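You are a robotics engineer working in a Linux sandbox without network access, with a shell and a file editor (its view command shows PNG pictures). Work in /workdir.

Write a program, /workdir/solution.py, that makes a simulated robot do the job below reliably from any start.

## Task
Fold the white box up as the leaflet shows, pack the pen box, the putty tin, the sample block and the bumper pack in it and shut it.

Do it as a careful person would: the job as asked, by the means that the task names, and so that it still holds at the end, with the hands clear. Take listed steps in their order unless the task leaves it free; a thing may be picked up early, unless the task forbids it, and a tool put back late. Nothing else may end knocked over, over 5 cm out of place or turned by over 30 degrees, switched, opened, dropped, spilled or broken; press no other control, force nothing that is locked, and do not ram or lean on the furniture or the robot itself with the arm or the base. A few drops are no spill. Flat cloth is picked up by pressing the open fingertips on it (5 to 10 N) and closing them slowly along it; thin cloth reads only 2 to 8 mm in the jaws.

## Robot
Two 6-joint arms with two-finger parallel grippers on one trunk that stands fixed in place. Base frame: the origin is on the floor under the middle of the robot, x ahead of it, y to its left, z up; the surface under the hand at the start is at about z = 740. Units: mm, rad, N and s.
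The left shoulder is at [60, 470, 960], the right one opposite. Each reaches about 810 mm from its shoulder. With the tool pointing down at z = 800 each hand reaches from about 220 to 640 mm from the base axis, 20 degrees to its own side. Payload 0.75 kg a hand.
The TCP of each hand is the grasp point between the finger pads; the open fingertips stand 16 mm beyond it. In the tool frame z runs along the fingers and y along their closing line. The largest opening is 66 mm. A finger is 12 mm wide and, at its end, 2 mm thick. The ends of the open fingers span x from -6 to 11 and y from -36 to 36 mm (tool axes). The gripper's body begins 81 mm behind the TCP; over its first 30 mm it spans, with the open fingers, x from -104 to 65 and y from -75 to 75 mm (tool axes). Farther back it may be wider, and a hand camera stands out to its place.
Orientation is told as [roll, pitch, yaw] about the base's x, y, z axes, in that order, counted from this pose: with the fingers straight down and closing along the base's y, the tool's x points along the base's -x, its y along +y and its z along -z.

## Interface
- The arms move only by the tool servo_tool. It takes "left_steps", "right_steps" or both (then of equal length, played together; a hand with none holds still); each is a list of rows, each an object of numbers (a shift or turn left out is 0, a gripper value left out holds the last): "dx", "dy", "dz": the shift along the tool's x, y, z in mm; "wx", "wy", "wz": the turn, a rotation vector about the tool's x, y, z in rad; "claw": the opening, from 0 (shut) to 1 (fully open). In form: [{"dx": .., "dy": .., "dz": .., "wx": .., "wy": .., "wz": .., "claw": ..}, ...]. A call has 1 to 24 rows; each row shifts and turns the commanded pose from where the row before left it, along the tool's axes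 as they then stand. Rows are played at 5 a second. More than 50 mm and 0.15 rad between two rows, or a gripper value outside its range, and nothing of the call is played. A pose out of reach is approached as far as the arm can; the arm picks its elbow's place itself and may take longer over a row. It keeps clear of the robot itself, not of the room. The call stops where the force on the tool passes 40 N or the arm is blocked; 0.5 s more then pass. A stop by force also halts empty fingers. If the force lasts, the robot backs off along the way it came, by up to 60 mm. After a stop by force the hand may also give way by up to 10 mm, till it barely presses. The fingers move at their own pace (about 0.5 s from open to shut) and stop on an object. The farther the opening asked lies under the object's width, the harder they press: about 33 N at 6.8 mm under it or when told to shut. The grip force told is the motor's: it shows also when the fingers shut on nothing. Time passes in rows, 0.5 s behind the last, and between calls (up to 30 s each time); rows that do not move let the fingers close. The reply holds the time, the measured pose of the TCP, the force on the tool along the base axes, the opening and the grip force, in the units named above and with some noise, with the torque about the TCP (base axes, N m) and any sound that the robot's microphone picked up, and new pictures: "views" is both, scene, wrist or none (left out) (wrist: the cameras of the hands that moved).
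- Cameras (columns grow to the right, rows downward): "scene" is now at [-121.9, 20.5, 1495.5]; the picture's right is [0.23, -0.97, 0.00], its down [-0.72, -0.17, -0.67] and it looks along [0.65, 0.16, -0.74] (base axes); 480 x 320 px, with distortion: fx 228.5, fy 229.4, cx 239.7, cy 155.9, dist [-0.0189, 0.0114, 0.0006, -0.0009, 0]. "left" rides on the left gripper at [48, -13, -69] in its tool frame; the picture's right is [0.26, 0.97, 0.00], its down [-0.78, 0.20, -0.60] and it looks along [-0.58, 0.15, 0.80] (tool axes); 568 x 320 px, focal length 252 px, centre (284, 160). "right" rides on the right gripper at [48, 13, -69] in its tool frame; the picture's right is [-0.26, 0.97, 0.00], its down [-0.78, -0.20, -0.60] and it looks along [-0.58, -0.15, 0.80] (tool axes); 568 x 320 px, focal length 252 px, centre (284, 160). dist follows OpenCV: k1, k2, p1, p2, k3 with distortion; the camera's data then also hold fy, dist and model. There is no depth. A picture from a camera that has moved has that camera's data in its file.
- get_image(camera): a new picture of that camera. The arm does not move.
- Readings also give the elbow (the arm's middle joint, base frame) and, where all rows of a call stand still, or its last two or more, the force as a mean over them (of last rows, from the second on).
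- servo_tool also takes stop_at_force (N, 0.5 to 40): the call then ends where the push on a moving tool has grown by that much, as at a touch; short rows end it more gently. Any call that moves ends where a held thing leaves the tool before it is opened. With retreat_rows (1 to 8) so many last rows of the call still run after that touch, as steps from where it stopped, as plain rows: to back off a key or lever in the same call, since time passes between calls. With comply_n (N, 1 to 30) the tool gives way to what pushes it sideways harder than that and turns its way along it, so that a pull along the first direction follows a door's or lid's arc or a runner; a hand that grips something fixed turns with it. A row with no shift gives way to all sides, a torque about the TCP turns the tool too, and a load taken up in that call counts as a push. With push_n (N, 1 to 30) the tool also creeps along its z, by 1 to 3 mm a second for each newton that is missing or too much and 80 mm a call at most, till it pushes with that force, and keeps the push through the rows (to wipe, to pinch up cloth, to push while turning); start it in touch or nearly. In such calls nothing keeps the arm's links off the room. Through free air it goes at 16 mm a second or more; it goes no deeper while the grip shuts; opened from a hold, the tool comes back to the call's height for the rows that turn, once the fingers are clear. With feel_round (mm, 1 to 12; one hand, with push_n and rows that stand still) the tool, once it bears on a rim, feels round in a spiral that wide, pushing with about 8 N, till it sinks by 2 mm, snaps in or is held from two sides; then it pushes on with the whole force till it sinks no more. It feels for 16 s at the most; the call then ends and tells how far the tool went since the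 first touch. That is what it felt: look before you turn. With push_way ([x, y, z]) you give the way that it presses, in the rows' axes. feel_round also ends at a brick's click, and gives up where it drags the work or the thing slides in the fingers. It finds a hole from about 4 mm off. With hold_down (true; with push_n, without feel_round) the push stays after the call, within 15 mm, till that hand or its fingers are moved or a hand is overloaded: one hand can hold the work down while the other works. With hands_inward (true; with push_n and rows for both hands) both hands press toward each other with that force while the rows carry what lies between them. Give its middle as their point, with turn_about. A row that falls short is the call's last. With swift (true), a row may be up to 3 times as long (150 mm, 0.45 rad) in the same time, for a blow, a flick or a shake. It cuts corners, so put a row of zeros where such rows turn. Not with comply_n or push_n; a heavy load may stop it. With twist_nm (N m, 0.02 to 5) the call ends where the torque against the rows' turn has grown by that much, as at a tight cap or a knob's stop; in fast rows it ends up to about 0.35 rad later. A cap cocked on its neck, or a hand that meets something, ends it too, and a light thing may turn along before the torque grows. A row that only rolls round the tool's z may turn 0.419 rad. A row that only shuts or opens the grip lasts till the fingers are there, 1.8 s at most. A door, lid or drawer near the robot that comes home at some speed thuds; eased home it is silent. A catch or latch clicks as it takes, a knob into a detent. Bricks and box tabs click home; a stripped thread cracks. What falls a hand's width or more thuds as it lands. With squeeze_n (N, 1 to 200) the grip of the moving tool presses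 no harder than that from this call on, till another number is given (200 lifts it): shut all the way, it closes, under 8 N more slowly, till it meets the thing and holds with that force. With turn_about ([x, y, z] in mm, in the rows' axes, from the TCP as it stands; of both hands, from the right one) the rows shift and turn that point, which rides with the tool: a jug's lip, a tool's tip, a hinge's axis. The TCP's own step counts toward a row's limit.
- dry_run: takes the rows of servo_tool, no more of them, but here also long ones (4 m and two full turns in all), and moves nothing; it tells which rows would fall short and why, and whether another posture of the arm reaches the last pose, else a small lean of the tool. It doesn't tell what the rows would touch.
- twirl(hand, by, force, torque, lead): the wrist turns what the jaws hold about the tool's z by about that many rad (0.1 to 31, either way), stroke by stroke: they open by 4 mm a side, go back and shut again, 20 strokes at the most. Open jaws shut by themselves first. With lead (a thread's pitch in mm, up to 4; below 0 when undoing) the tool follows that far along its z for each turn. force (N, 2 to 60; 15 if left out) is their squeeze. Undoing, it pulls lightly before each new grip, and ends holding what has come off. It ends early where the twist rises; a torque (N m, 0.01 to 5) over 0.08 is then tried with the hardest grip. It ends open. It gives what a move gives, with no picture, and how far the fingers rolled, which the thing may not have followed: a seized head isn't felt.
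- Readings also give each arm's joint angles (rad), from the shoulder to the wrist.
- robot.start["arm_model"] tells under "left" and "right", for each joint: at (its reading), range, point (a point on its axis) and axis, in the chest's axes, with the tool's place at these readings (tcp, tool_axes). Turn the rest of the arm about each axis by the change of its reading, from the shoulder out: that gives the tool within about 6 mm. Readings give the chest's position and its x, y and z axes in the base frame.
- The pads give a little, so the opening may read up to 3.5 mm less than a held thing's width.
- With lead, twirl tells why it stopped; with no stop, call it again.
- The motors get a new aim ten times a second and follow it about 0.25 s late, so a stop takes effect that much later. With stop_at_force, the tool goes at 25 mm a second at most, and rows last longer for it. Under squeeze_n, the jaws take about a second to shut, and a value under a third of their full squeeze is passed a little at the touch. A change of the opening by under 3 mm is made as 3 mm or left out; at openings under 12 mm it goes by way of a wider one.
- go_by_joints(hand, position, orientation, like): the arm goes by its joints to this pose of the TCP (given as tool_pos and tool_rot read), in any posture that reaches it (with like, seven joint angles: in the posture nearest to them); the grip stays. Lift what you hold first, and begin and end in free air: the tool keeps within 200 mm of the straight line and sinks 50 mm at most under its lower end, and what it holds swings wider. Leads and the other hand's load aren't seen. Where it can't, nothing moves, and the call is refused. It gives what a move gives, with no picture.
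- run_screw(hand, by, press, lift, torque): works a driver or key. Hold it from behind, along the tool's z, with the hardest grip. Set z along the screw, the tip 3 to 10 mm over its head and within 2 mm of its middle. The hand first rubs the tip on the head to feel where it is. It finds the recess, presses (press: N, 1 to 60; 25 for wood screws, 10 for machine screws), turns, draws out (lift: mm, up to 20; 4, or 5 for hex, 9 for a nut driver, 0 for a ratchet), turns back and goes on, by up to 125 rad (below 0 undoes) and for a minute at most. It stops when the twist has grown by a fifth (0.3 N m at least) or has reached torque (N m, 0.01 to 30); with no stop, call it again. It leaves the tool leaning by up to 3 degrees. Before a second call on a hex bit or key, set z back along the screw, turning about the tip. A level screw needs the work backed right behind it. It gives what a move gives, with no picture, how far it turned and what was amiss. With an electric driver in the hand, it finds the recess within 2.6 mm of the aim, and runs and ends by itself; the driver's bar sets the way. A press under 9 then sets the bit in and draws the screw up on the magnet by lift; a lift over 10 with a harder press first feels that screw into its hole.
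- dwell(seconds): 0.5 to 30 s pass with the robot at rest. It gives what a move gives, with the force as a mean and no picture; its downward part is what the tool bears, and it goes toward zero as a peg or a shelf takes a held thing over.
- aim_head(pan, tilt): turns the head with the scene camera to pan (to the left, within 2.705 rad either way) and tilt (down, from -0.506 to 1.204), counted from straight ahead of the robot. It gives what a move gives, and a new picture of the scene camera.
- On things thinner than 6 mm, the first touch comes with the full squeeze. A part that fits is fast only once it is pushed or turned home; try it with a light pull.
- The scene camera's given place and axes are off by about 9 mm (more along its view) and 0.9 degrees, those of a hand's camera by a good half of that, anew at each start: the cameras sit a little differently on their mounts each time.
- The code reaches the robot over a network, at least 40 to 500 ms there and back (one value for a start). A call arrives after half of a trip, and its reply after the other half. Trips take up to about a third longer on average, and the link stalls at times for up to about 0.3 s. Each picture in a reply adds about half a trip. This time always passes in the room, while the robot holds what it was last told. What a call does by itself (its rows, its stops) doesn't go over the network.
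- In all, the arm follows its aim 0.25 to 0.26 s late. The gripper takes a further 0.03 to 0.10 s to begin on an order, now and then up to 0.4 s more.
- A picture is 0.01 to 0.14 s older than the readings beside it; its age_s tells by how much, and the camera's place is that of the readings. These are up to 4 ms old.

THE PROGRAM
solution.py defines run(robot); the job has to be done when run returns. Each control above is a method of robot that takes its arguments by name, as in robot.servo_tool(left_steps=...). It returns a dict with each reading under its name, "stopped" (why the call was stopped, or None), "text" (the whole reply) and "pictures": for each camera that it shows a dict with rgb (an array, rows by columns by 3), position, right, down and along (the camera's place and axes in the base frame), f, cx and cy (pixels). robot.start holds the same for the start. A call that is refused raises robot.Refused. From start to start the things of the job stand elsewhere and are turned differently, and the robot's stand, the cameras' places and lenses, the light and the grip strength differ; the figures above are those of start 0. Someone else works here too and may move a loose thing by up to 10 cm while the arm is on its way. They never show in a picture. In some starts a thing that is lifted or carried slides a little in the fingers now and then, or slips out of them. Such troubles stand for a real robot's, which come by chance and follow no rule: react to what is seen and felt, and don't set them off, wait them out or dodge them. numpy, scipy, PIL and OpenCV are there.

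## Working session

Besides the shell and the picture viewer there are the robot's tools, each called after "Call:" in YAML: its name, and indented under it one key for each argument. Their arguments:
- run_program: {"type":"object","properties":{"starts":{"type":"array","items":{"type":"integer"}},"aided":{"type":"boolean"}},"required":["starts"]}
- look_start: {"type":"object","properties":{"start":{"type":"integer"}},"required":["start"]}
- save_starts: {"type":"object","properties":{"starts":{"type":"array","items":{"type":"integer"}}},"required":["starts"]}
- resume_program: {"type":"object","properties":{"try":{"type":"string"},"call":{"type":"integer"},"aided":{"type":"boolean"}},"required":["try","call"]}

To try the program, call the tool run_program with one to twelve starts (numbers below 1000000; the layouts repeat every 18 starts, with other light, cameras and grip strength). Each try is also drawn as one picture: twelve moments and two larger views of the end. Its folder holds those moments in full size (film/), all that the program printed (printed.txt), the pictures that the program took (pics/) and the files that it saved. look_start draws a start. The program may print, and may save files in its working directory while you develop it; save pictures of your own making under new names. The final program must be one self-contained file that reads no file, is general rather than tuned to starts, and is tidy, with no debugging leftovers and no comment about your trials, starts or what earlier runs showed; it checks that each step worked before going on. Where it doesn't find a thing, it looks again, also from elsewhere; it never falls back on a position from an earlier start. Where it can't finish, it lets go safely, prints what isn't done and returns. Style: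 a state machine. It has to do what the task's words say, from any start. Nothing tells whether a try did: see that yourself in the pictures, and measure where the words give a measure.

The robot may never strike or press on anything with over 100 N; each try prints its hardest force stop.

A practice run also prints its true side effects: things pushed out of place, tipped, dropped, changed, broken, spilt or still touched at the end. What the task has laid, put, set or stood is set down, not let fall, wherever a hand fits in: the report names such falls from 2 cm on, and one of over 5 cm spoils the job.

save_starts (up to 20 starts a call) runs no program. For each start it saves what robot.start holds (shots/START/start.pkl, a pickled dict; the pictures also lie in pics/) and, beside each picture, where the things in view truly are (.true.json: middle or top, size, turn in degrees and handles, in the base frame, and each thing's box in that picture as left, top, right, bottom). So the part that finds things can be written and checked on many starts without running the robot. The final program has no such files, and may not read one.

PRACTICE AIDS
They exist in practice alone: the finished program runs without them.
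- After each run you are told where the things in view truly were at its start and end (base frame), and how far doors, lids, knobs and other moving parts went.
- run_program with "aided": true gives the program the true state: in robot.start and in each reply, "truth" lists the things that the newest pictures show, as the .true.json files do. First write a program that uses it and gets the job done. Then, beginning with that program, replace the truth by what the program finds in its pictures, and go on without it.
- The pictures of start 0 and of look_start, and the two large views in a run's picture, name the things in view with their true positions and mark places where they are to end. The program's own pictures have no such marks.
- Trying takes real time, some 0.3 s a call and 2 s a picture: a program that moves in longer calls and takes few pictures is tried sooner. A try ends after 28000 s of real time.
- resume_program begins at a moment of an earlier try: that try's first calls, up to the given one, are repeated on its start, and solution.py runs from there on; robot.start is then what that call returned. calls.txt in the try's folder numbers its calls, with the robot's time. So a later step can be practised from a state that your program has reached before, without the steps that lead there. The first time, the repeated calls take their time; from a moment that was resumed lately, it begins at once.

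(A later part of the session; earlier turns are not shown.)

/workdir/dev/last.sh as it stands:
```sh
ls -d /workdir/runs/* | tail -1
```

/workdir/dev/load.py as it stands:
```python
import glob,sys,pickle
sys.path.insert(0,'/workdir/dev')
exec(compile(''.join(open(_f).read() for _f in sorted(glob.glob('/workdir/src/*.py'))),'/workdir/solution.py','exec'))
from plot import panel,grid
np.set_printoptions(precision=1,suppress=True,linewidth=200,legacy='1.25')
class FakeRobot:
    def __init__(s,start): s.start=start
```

Call:
resume_program:
  try: "050_start3"
  call: 135
  aided: true

```text
start 3: the program ran to its end; ended at 365 s after 19 calls; force stops 0; side effects: kit box is still touched; picture: runs/064_start3/film.png
truly, at the start (base frame, mm): white box middle [463.0, -21.0, 741.0], turned 3.0 degrees; pen box middle [423.0, 545.0, 750.0], turned 126.0 degrees; white box inside top [463.0, -20.0, 743.0], turned 3.0 degrees; putty tin middle [298.0, 387.0, 750.0], turned 30.0 degrees; sample block middle [692.0, -318.0, 749.0], turned 151.0 degrees; bumper pack middle [443.0, -331.0, 750.0], turned -142.0 degrees; white box left front ear middle [354.0, -150.0, 741.0], turned to -0.0 degrees (shut 90.0, open 0.0); white box left side middle [347.0, -28.0, 741.0], turned to 0.0 degrees (shut 90.0, open 0.0); white box front wall middle [470.0, -142.0, 741.0], turned to -0.0 degrees (shut 90.0, open 0.0); white box wall top middle [471.0, -170.0, 741.0], turned to -0.0 degrees (shut 90.0, open 0.0); white box inner wall middle [473.0, -198.0, 741.0], turned to 0.0 degrees (shut 90.0, open 0.0); white box left lid wing middle [343.0, 213.0, 741.0], turned to 0.0 degrees (shut 90.0, open 0.0); white box left back ear middle [340.0,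 93.0, 741.0], turned to 0.0 degrees (shut 90.0, open 0.0); white box lid middle [449.0, 216.0, 741.0], turned to 0.0 degrees (shut 90.0, open 0.0); white box back wall middle [456.0, 100.0, 741.0], turned to -0.0 degrees (shut 90.0, open 0.0); white box right front ear middle [586.0, -137.0, 741.0], turned to -0.0 degrees (shut 90.0, open 0.0)
truly, at the end (base frame, mm): white box middle [420.0, -43.0, 741.0], turned 2.0 degrees; pen box middle [423.0, 545.0, 750.0], turned 126.0 degrees; white box inside top [420.0, -42.0, 743.0], turned 2.0 degrees; putty tin middle [298.0, 387.0, 750.0], turned 30.0 degrees; sample block middle [692.0, -318.0, 749.0], turned 151.0 degrees; bumper pack middle [443.0, -331.0, 750.0], turned -142.0 degrees; white box inner wall middle [425.0, -193.0, 785.0], turned to 1.4 degrees (shut 90.0, open 0.0); white box back wall middle [417.0, 78.0, 741.0], turned to 0.0 degrees (shut 90.0, open 0.0); white box wall top middle [424.0, -188.0, 758.0], turned to 62.7 degrees (shut 90.0, open 0.0); white box front wall middle [424.0, -164.0, 748.0], turned to 15.1 degrees (shut 90.0, open 0.0); white box right front ear middle [499.0, -142.0, 775.0], turned to 73.7 degrees (shut 90.0, open 0.0); white box left front ear middle [346.0, -148.0, 776.0], turned to 71.5 degrees (shut 90.0, open 0.0); white box left side middle [318.0, -46.0, 764.0], turned to 64.3 degrees (shut 90.0, open 0.0); white box right back ear middle [518.0, 80.0, 764.0], turned to 0.0 degrees (shut 90.0, open 0.0); white box right side middle [522.0, -40.0, 764.0], turned to 66.1 degrees (shut 90.0, open 0.0); white box lid middle [413.0, 194.0, 741.0], turned to -0.0 degrees (shut 90.0, open 0.0)
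truly, parts that move: white box left front ear turns from 90 (shut) to 0 (open) degrees: -0 at the start, -0 to 73.5 on the way, 71.5 at the end; white box left side turns from 90 (shut) to 0 (open) degrees: 0 at the start, 0 to 64.3 on the way, 64.3 at the end; white box front wall turns from 90 (shut) to 0 (open) degrees: -0 at the start, -0 to 35.9 on the way, 15.1 at the end; white box wall top turns from 90 (shut) to 0 (open) degrees: -0 at the start, -0 to 107.4 on the way, 62.7 at the end; white box inner wall turns from 90 (shut) to 0 (open) degrees: 0 at the start, 0 to 8.5 on the way, 1.4 at the end; white box left lid wing turns from 90 (shut) to 0 (open) degrees: 0 at the start, 0 to 0 on the way, 0 at the end; white box left back ear turns from 90 (shut) to 0 (open) degrees: 0 at the start, 0 to 0 on the way, 0 at the end; white box lid turns from 90 (shut) to 0 (open) degrees: 0 at the start, 0 to 0 on the way, -0 at the end
```

```bash
cd /workdir && cat $(dev/last.sh)/log.txt; cd dev; python3 show.py - 2 1
```

```text
136 R2 [ -3.3 -162.5 32.3] e[-0.6 1.7 0.3] F[-1 -2 -3] o65.9 g1   [421 -44 741 y2 t0] s-=64 s+=66 fe-=71 fe+=74 front=7 rim=4 inner=3
137 R7 [ 1.8 -120.8 48. ] e[ 1.8 -3.6 -0.8] F[-4 -4 1] o66.0 g1   [421 -44 741 y2 t0] s-=64 s+=66 fe-=71 fe+=74 front=29 rim=6 inner=4
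138 R1 [ 2.3 -119.2 48.3] e[ 2.3 -2. -0.5] F[-1 -5 -1] o66.0 g1   
139 R10 [ -0.5 -134.9 29.3] e[-0.5 4.3 2.4] F[ 0 -1 1] o2.3 g25   [421 -44 741 y2 t0] s-=64 s+=66 fe-=71 fe+=74 front=36 rim=7 inner=2
140 R6 [ -0.9 -136.7 26.5] e[-0.9 4.7 3.8] F[-3 -1 0] o2.5 g25   [421 -44 741 y2 t0] s-=64 s+=66 fe-=71 fe+=74 front=32 rim=22 inner=4
    26 30 [1.3 0.3 0.9]
141 R6 [ 0. -140.7 20.1] e[0. 2.5 1.9] F[-4 -2 2] o2.5 g25   [420 -44 741 y2 t0] s-=64 s+=66 fe-=71 fe+=74 front=22 rim=47 inner=4
    20 50 [ 0.9 -0.5 -1.7]
142 R6 [ -0.9 -142. 13.8] e[-0.9 2.3 0.4] F[-4 -3 4] o2.4 g25   [420 -44 741 y2 t0] s-=64 s+=66 fe-=71 fe+=74 front=15 rim=69 inner=4
    14 70 [ 0.5 -0.7 -2.7]
143 R6 [ -0.2 -142.4 12. ] e[-0.2 2.2 2. ] F[-4 -2 6] o2.4 g25   [420 -44 741 y2 t0] s-=64 s+=66 fe-=71 fe+=74 front=12 rim=87 inner=4
    10 90 [ 0.  -0.8 -2.7]
144 R5 [ -0.3 -141.9 10.8] e[-0.3 2.6 2.6] F[-5 -3 7] o2.6 g25   [420 -43 741 y2 t0] s-=64 s+=66 fe-=71 fe+=74 front=10 rim=98 inner=8
    8 105 [-0.1 -1.1 -3.9]
145 R4 [ -0.4 -141.1 11.2] e[-0.4 3.2 3.1] F[-4 -3 8] o2.6 g24   [420 -43 741 y2 t0] s-=64 s+=66 fe-=73 fe+=74 front=10 rim=106 inner=8
    8 114 [-0.3 -1.  -3.9]
146 dwell   [420 -43 741 y2 t0] s-=64 s+=66 fe-=74 fe+=74 front=10 rim=107 inner=8
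148 R10 [ -0.9 -141.7 11.9] e[-0.9 2.5 0.2] F[ 3 5 -1] o2.3 g25   [420 -43 741 y2 t0] s-=64 s+=66 fe-=72 fe+=74 front=11 rim=88 inner=4
149 R7 [ -1.1 -141.6 15. ] e[-1.1 1.8 -1.7] F[ 3 5 -2] o2.3 g25   [420 -43 741 y2 t0] s-=64 s+=66 fe-=72 fe+=74 front=15 rim=66 inner=2
150 R3 [ 0.9 -142.1 16.5] e[ 0.9 1.3 -0.1] F[ 0 0 -2] o20.3 g0   [420 -43 741 y2 t0] s-=64 s+=66 fe-=72 fe+=74 front=15 rim=63
151 R3 [ -0.7 -151.7 80. ] e[-0.7 -0.4 -1.1] F[-1 0 -3] o20.3 g0   
==== MARK hem call 154 t 365.0
```

```bash
cd /workdir && ls src dev && wc -l src/* dev/*.py
```

```text
dev:
build.py
clamp.py
e.py
fit0.pkl
fit0.py
fit1.pkl
fit1.py
fit2.py
fit3.py
fit4.py
fitk.py
fitk2.py
fitk3.py
harness.py
kin_check.py
last.sh
lib0.py
lib1.py
lib2.py
load.py
plot.py
rec.py
show.py
t1.py
t2.py
t3.py
t4.py
t5.py
tops.py

src:
10_geometry.py
20_rig.py
30_box.py
40_vision.py
50_planning.py
60_job.py
65_folds.py
  174 src/10_geometry.py
  198 src/20_rig.py
  111 src/30_box.py
  200 src/40_vision.py
  145 src/50_planning.py
   49 src/60_job.py
  130 src/65_folds.py
    9 dev/build.py
   13 dev/clamp.py
   31 dev/e.py
   52 dev/fit0.py
   73 dev/fit1.py
   39 dev/fit2.py
   32 dev/fit3.py
   50 dev/fit4.py
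   27 dev/fitk.py
   21 dev/fitk2.py
   23 dev/fitk3.py
   89 dev/harness.py
   13 dev/kin_check.py
   49 dev/lib0.py
   37 dev/lib1.py
   68 dev/lib2.py
    7 dev/load.py
   25 dev/plot.py
    4 dev/rec.py
   20 dev/show.py
   15 dev/t1.py
   19 dev/t2.py
   22 dev/t3.py
   18 dev/t4.py
   21 dev/t5.py
    9 dev/tops.py
 1793 total
```

```bash
cd /workdir && cat src/10_geometry.py src/20_rig.py src/30_box.py
```

```text
"""Fold the white box, pack the four things in it and shut it."""
import contextlib
import itertools

import cv2
import numpy as np
from scipy.spatial.transform import Rotation

# ---------------------------------------------------------------- geometry

TABLE = 740.0
UP = np.array([0.0, 0.0, 1.0])
DOWNWARD = np.diag([-1.0, 1.0, -1.0])
rad, deg, norm = np.radians, np.degrees, np.linalg.norm


class Trouble(Exception):
    """A step could not be done."""


class Stopped(Trouble):
    """The robot ended a move early."""


def vec(*values):
    return np.array(values, float)


def unit(v):
    v = np.asarray(v, float)
    return v / (norm(v, axis=-1, keepdims=True) + 1e-12)


def wrap(angle):
    return (angle + np.pi) % (2 * np.pi) - np.pi


def rot_y(angle):
    c, s = np.cos(angle), np.sin(angle)
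    return np.array([[c, 0, s], [0, 1, 0], [-s, 0, c]])


def rot_z(angle):
    c, s = np.cos(angle), np.sin(angle)
    return np.array([[c, -s, 0], [s, c, 0], [0, 0, 1]])


def turn(w):
    """The rotation matrix of a rotation vector."""
    angle = np.sqrt(w[0] ** 2 + w[1] ** 2 + w[2] ** 2) + 1e-12
    k = np.array([[0, -w[2], w[1]], [w[2], 0, -w[0]], [-w[1], w[0], 0]]) / angle
    return np.eye(3) + np.sin(angle) * k + (1 - np.cos(angle)) * k @ k


def rotvec(matrix):
    return Rotation.from_matrix(matrix).as_rotvec()


def frame(z, y):
    """Axes with this z, and a y as near to the given one as it can be."""
    z = unit(z)
    y = unit(y - z * np.dot(y, z))
    return np.column_stack([np.cross(y, z), y, z])


class Pose:
    """A rigid motion: calling it moves points, @ chains two."""

    def __init__(self, p=(0, 0, 0), R=np.eye(3)):
        self.p, self.R = np.asarray(p, float), R

    def __call__(self, points):
        return np.asarray(points, float) @ self.R.T + self.p

    def __matmul__(self, other):
        return Pose(self.R @ other.p + self.p, self.R @ other.R)

    def back(self, points):
        return (np.asarray(points, float) - self.p) @ self.R

    def inverse(self):
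        return Pose(-self.p @ self.R, self.R.T)

    def shifted(self, by):
        return Pose(self.p + by, self.R)

    def toward(self, other, part):
        return Pose(self.p + part * (other.p - self.p), self.R @ turn(part * rotvec(self.R.T @ other.R)))


def about(pivot, w):
    """The turn by the rotation vector w about a point."""
    R = turn(w)
    return Pose(pivot - R @ pivot, R)


# ---------------------------------------------------------------- the arms' build

SIDE = {"left": 1.0, "right": -1.0}
SHOULDER = {hand: vec(60, 470 * side, 960) for hand, side in SIDE.items()}
UPPER_ARM, FOREARM, HAND = vec(59.5, 0, 300), 300.05, 199.75
JOINT_LOW = vec(-3.0, -1.78, 0.33, -3.0, -1.79, -2.97)
JOINT_HIGH = vec(3.0, 1.20, 3.05, 3.0, 2.15, 2.97)
JAW = 66.0


def links(hand, q):
    """The elbow, the wrist and the tool's pose at these joint angles."""
    s = -SIDE[hand]
    R = rot_z(s * q[0]) @ rot_y(q[1])
    elbow = SHOULDER[hand] + R @ UPPER_ARM
    R = R @ rot_y(q[2])
    wrist = elbow + R[:, 2] * FOREARM
    R = R @ rot_z(s * q[3]) @ rot_y(q[4]) @ rot_z(s * q[5])
    return elbow, wrist, Pose(wrist + R[:, 2] * HAND, R)


def forward(hand, q):
    return links(hand, q)[2]


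def postures(hand, pose):
    """The joint angles, wrist bent down and wrist bent up, that give a pose; none if it is too far."""
    s = -SIDE[hand]
    wrist = pose.p - pose.R[:, 2] * HAND - SHOULDER[hand]
    upper, kink = norm(UPPER_ARM), np.arctan2(UPPER_ARM[0], UPPER_ARM[2])
    cosine = (wrist @ wrist - upper ** 2 - FOREARM ** 2) / (2 * upper * FOREARM)
    if abs(cosine) > 1:
        return []
    bend, waist = np.arccos(cosine), np.arctan2(wrist[1], wrist[0])
    lean = (np.arctan2(np.hypot(wrist[0], wrist[1]), wrist[2]) - kink
            - np.arctan2(FOREARM * np.sin(bend), upper + FOREARM * cosine))
    M = (rot_z(waist) @ rot_y(lean + bend + kink)).T @ pose.R
    return [vec(s * waist, lean, bend + kink, s * np.arctan2(k * M[1, 2], k * M[0, 2]),
                k * np.arccos(np.clip(M[2, 2], -1, 1)), s * np.arctan2(k * M[2, 1], -k * M[2, 0])) for k in (1, -1)]


def nearest_posture(hand, pose, near):
    found = postures(hand, pose)
    return min(found, key=lambda q: abs(wrap(q - near)).sum()) if found else None


def in_range(q):
    return q is not None and bool((q > JOINT_LOW).all() and (q < JOINT_HIGH).all())


def gravity_load(q):
    """The torque of the arm's weight on each joint, in N m."""
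    slope = q[1] + q[2]
    elbow = 3.44 * np.sin(slope) + 0.68 * (np.sin(slope) * np.cos(q[4]) + np.cos(slope) * np.sin(q[4]) * np.cos(q[3]))
    return vec(0, 6.1 * np.sin(q[1] + 0.166) + elbow, elbow, -0.68 * np.sin(slope) * np.sin(q[4]) * np.sin(q[3]),
               0.68 * (np.cos(slope) * np.sin(q[4]) + np.sin(slope) * np.cos(q[4]) * np.cos(q[3])), 0)


def levers(hand, q):
    """For each joint, how far the fingertips go as it turns, in metres a radian."""
    tips = np.array([forward(hand, q + step)(fingertip()) for step in np.eye(7, 6) * 1e-4])
    return (tips[:6] - tips[6]) * 10


def fingertip(opening=0.0, side=0.0):
    """The middle of a finger's end in the tool's frame."""
    return vec(3.8, side * opening / 2, 15.9)


def low_corner(R, opening=0.0, side=0.0):
    """The corner of a finger's end that is lowest when the tool has these axes."""
    across = np.clip(side - 2 * np.clip(10 * R[2, 1], -1, 1), side - 1, side + 1) if side else -np.clip(20 * R[2, 1], -2, 2)
    return fingertip(opening, side) + vec(-5 * np.clip(10 * R[2, 0], -1, 1), 1.3 * across, 0)


def tip_at(point, R, tip=fingertip()):
    """The tool's pose that puts a point of the hand at a place."""
    return Pose(point - R @ tip, R)


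# ---------------------------------------------------------------- moving the arms

JOINT_PLAY = vec(4.6, 4.7, 7.8, 2.7, 1.8, 5.2) / 1000
PLAY_BY_LOAD = vec(0, 1.16, 0, 0, 0, 0) / 1000
JOINT_DROOP = vec(0, 2.9, 2.86, 13, 10, 0) / 1000
JOINT_STIFFNESS = vec(72, 275, 215, 72, 100, 22)


def rows_for(change):
    """How many rows a change of push needs: the arms are soft, so the command has far to go."""
    return int(norm(change * (1, 1, 0.4)) / 4) + 1


class Arm:
    """One arm: where it is wanted, what it was told, and how its readings differ from the truth."""

    def __init__(self, rig, name):
        self.rig, self.name = rig, name
        self.errors = np.zeros(14)    # six joint offsets, two sags, the camera's shift and turn on its mount
        self.claw = self.opening() / JAW
        self.forget(self.read_pose())

    def forget(self, told):
        """Begin anew from where the arm stands."""
        self.told = told
        self.q = self.drive = self.joints()
        self.lead = np.zeros(6)       # which way each joint last went
        self.trim = np.zeros(6)
        self.push = np.zeros(3)       # the force that the fingertips are to press with

    def read_pose(self):
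        reply = self.rig.reply
        R = Rotation.from_euler("xyz", reply[self.name + "_tool_rot"]).as_matrix() @ DOWNWARD
        return Pose(reply[self.name + "_tool_pos"], R)

    def read_joints(self):
        return np.delete(self.rig.reply[self.name + "_joint angles"], 2)

    def opening(self):
        return self.rig.reply[self.name + "_opening"]

    def force(self):
        return np.array(self.rig.reply[self.name + "_ft_force"])

    def offsets(self, q, errors=None):
        errors = self.errors if errors is None else errors
        return errors[:6] + vec(0, errors[6] / 10, errors[7] / 4, 0, 0, 0) * gravity_load(q)

    def joints(self):
        q = self.read_joints()
        return q + self.offsets(q)

    def pose(self):
        """Where the tool is."""
        return forward(self.name, self.joints())

    def aim(self):
        """Where the tool is wanted."""
        return forward(self.name, self.q)

    def lag(self):
        """How far the fingertips are short of where they are wanted."""
        return self.aim()(fingertip()) - self.pose()(fingertip())

    def stiffness(self):
        """The force at the fingertips for each millimetre that they are held back."""
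        lever = levers(self.name, self.q)
        return np.linalg.inv(1000 * lever.T @ (lever / JOINT_STIFFNESS[:, None]))

    def row_to(self, q):
        """The row that takes the arm to these true joint angles, with friction and droop made up for."""
        load = gravity_load(q)
        drive = q + levers(self.name, q) @ self.push / JOINT_STIFFNESS if self.push.any() else q
        self.lead = np.clip(self.lead + (drive - self.drive) / 0.001, -1, 1)
        self.q, self.drive = q, drive
        step = self.told.inverse() @ forward(self.name, drive - self.offsets(q) - JOINT_DROOP * load + self.trim
                                             + (JOINT_PLAY + PLAY_BY_LOAD * abs(load)) * self.lead)
        shift, w = step.p.round(1), rotvec(step.R).round(3)
        self.told = self.told @ Pose(shift, turn(w))
        return dict(zip(("dx", "dy", "dz", "wx", "wy", "wz"), map(float, [*shift, *w])))

    def through(self, poses, step=25.0, start=None):
        """Joint angles along straight lines through these poses, or None where that is out of reach."""
        q = self.q if start is None else start
        here, path = forward(self.name, q), []
        for pose in poses:
            count = int(max(norm(pose.p - here.p), 250 * norm(rotvec(here.R.T @ pose.R))) / step) + 1
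            for i in range(1, count + 1):
                before, q = q, nearest_posture(self.name, here.toward(pose, i / count), q)
                if not in_range(q) or abs(q - before).max() > 0.7:
                    return None
                path.append(q)
            here = pose
        return path

    def swing(self, goal, start=None):
        """Joint angles on the direct way to a posture."""
        start = self.q if start is None else start
        marks = [forward(self.name, q) for q in np.linspace(start, goal, 9)]
        longest = max(max(norm(a.p - b.p) / 32, norm(rotvec(a.R.T @ b.R)) / 0.11) for a, b in zip(marks, marks[1:]))
        return list(np.linspace(start, goal, int(max(8 * longest, abs(goal - start).max() / 0.2)) + 2)[1:])


class Rig:
    """The robot with its two arms and its newest readings."""

    def __init__(self, robot):
        self.robot, self.reply = robot, robot.start
        self.arms = {name: Arm(self, name) for name in SIDE}

    def call(self, control, **arguments):
        reply = getattr(self.robot, control)(**arguments)
        if "time" in reply:
            self.reply = reply
        return reply

    def anchor(self, arm, pose):
        """Go to an absolute pose in free air, so that the commanded pose is known exactly."""
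        self.call("go_by_joints", hand=arm.name, position=pose.p.tolist(),
                  orientation=Rotation.from_matrix(pose.R @ DOWNWARD).as_euler("xyz").tolist(),
                  like=list(self.reply[arm.name + "_joint angles"]))
        arm.forget(pose)

    def play(self, paths, claws=None, pushes=None, **how):
        """Play joint paths of one arm or both. An opening or a push is one value to go to, or one for each row."""
        tracks = {}
        for arm, path in paths.items():
            claw, push = (claws or {}).get(arm), (pushes or {}).get(arm)
            push = arm.push if push is None else np.array(push, float)
            if push.ndim == 1:
                push = np.linspace(arm.push, push, max(len(path), rows_for(push - arm.push)) + 1)[1:]
            tracks[arm] = (path, push, [None] if claw is None else np.atleast_1d(claw))
        count = max(len(track) for three in tracks.values() for track in three)
        for first in range(0, count, 24):
            steps = {arm.name + "_steps": [] for arm in tracks}
            for arm, i in itertools.product(tracks, range(first, min(first + 24, count))):
                q, arm.push, claw = (track[min(i, len(track) - 1)] for track in tracks[arm])
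                row = arm.row_to(q)
                if claw is not None:
                    arm.claw = row["claw"] = float(claw)
                steps[arm.name + "_steps"].append(row)
            stopped = self.call("servo_tool", **steps, **how)["stopped"]
            if stopped:
                for arm in tracks:
                    arm.forget(arm.read_pose())
                raise Stopped(stopped)

    def move(self, arm, *poses, step=25.0, claw=None, push=None, **how):
        path = arm.through(poses, step)
        if path is None:
            raise Trouble(f"the {arm.name} hand can't reach")
        self.play({arm: path or [arm.q]}, {arm: claw}, {arm: push}, **how)

    def follow(self, arm, poses, pushes, step=8.0, holder=None):
        """Move through poses with a push for each, while a hand that holds the work pushes back."""
        path, forces = [arm.q], [arm.push]
        for pose, push in zip(poses, pushes):
            leg = arm.through([pose], step, path[-1])
            if leg is None:
                raise Trouble(f"the {arm.name} hand can't reach")
            leg += [leg[-1]] * (rows_for(push - forces[-1]) - len(leg))
            path += leg
            forces += list(np.linspace(forces[-1], push, len(leg) + 1)[1:])
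        paths, pushes = {arm: path[1:]}, {arm: forces[1:]}
        if holder:
            paths[holder], pushes[holder] = [holder.q], [holder.push * UP - force * (0.55, 0.55, 0) for force in forces[1:]]
        self.play(paths, pushes=pushes)

    def step(self, arm, pose, claw=None, most=12.0):
        """Go on to a pose against a load, pushing the harder the more the last step fell short."""
        push = arm.push + 0.6 * arm.stiffness() @ arm.lag()
        self.move(arm, pose, step=12, claw=claw, push=push * min(1, most / (norm(push) + 1e-9)))

    def press(self, arm, force):
        """Bear down with a force, as the arm feels it."""
        for _ in range(4):
            missing = force - arm.force()[2]
            if abs(missing) < 3.5:
                return
            self.move(arm, push=arm.push - 0.85 * missing * UP)

    def shift(self, arm, by, **how):
        self.move(arm, arm.aim().shifted(by), **how)

    def settle(self, *arms, within=1.2):
        """In free air, trim the commands till the tools are where they are wanted."""
        for _ in range(3):
            off = [arm for arm in arms if norm(arm.pose().p - arm.aim().p) > within]
            if not off:
                return
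            for arm in off:
                miss = arm.q - arm.joints()
                miss[abs(miss) < 0.0012] = 0
                arm.trim += 0.9 * miss
                arm.lead = np.clip(arm.lead + miss / 0.0015, -1, 1)
            self.play({arm: [arm.q] for arm in off})


# ---------------------------------------------------------------- the box

CARD = 741.2


def mirrored(half):
    return half + [(-x, y) for x, y in half[::-1]]


def box_panels():
    """Each panel's parent, crease point, crease axis and outline on the flat blank (y toward the lid)."""
    panels = {
        "base": (None, (0, 0), (1, 0), mirrored([(91.5, -96.5), (91.5, 96.5)])),
        "front": ("base", (0, -96.5), (-1, 0), mirrored([(93.8, -145.6), (93.8, -96.5)])),
        "rim": ("front", (0, -145.6), (-1, 0), mirrored([(89.3, -152.3), (89.3, -145.6)])),
        "inner": ("rim", (0, -152.3), (-1, 0), mirrored([(86.8, -197.6), (89.3, -152.3)])),
        "back": ("base", (0, 96.5), (1, 0), mirrored([(90.7, 96.5), (90.7, 145.8)])),
        "lid": ("back", (0, 145.8), (1, 0), mirrored([(87.3, 145.8), (87.3, 328.4)])),
        "flap": ("lid", (0, 328.4), (1, 0), mirrored([(82.2, 328.4), (71, 369)])),
    }
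    for s, mark in ((1, "+"), (-1, "-")):
        def sided(points):
            return [(s * x, y) for x, y in points[::s]]
        panels["side" + mark] = ("base", (s * 91.5, 0), (0, -s),
                                 sided([(91.5, -93), (141, -93), (141, 93), (91.5, 93)]))
        panels["front ear" + mark] = ("side" + mark, (s * 117, -93), (-1, 0),
                                      sided([(95.3, -93), (95.3, -151.5), (129, -151.5), (139, -132), (139, -93)]))
        panels["back ear" + mark] = ("side" + mark, (s * 117, 93), (1, 0),
                                     sided([(93.5, 93), (139, 93), (138.5, 128.3), (127.8, 148.4), (93.5, 148.4)]))
        panels["wing" + mark] = ("lid", (s * 87.5, 237), (0, -s),
                                 sided([(87.5, 150.8), (97, 154), (107, 163), (117, 177), (126.6, 196.4),
                                        (126.5, 305.7), (87.5, 321)]))
    return {name: (parent, vec(*pivot, 0), vec(*axis, 0), np.array([(x, y, 0.0) for x, y in outline]))
            for name, (parent, pivot, axis, outline) in panels.items()}


PANELS = box_panels()
CREASES = [name for name in PANELS if name != "base"]


class Box:
    """Where the box lies on the table, and each crease's angle in degrees."""

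    def __init__(self, x, y, yaw, angles=None):
        self.place = vec(x, y, yaw)
        self.angles = dict.fromkeys(CREASES, 0.0)
        self.angles.update(angles or {})

    def pose(self):
        return Pose((*self.place[:2], CARD), rot_z(self.place[2]))

    def folded(self, angles):
        return Box(*self.place, {**self.angles, **angles})

    def frames(self):
        """For each panel, the motion that takes the flat blank's points to where they are."""
        frames = {"base": self.pose()}
        for name in CREASES:
            parent, pivot, axis, _ = PANELS[name]
            frames[name] = frames[parent] @ about(pivot, axis * rad(self.angles[name]))
        return frames

    def crease(self, name):
        """Axes on a panel's crease: x toward its parent, y along the crease, z off the parent's inner face."""
        parent, pivot, axis, _ = PANELS[name]
        return self.frames()[parent] @ Pose(pivot, frame(UP, axis))


def inside_by(outline, points):
    """How far points lie within a convex outline that runs anticlockwise; negative outside."""
    along = unit(np.roll(outline, -1, 0) - outline)[:, :2]
    inward = along[:, ::-1] * (-1, 1)
    return (points[..., :2] @ inward.T - (outline[:, :2] * inward).sum(1)).min(-1)


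def cut_edges():
    """Points along the blank's cut edges: panel, place, direction, and the free width beside each."""
    runs = []
    for name, (_, _, _, outline) in PANELS.items():
        runs += [(name, a, b, None) for a, b in zip(outline, np.roll(outline, -1, 0))]
    for x in (-69, 32.5):
        runs += [("base", vec(x, -86, 0), vec(x + 36.5, -86, 0), 4.5),
                 ("base", vec(x + 36.5, -90.5, 0), vec(x, -90.5, 0), 4.5)]
    found = []
    for name, a, b, gap in runs:
        along = unit(b - a)
        count = max(1, round(norm(b - a) / 5))
        for i in range(count):
            point = a + (b - a) * (i + 0.5) / count
            if point[1] < -197 and 34 < abs(point[0]) < 68:
                point[1] = -200.4
            beside = point + np.outer(np.arange(0.7, 30), np.cross(along, UP))
            covered = np.any([inside_by(panel[3], beside) > -0.2 for panel in PANELS.values()], 0)
            free = gap or (float(covered.argmax()) if covered.any() else 99.0)
            if free > 0:
                found.append((name, point, along, free))
    return [np.array(column) for column in zip(*found)]


EDGE_PANEL, EDGE_POINT, EDGE_ALONG, EDGE_FREE = cut_edges()
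EDGES_OF = {name: np.flatnonzero(EDGE_PANEL == name) for name in PANELS}


def placed(frames, flat=EDGE_POINT):
    """Where points that belong to the cut edges are."""
    points = np.empty_like(flat)
    for name, rows in EDGES_OF.items():
        points[rows] = frames[name](flat[rows])
    return points
```

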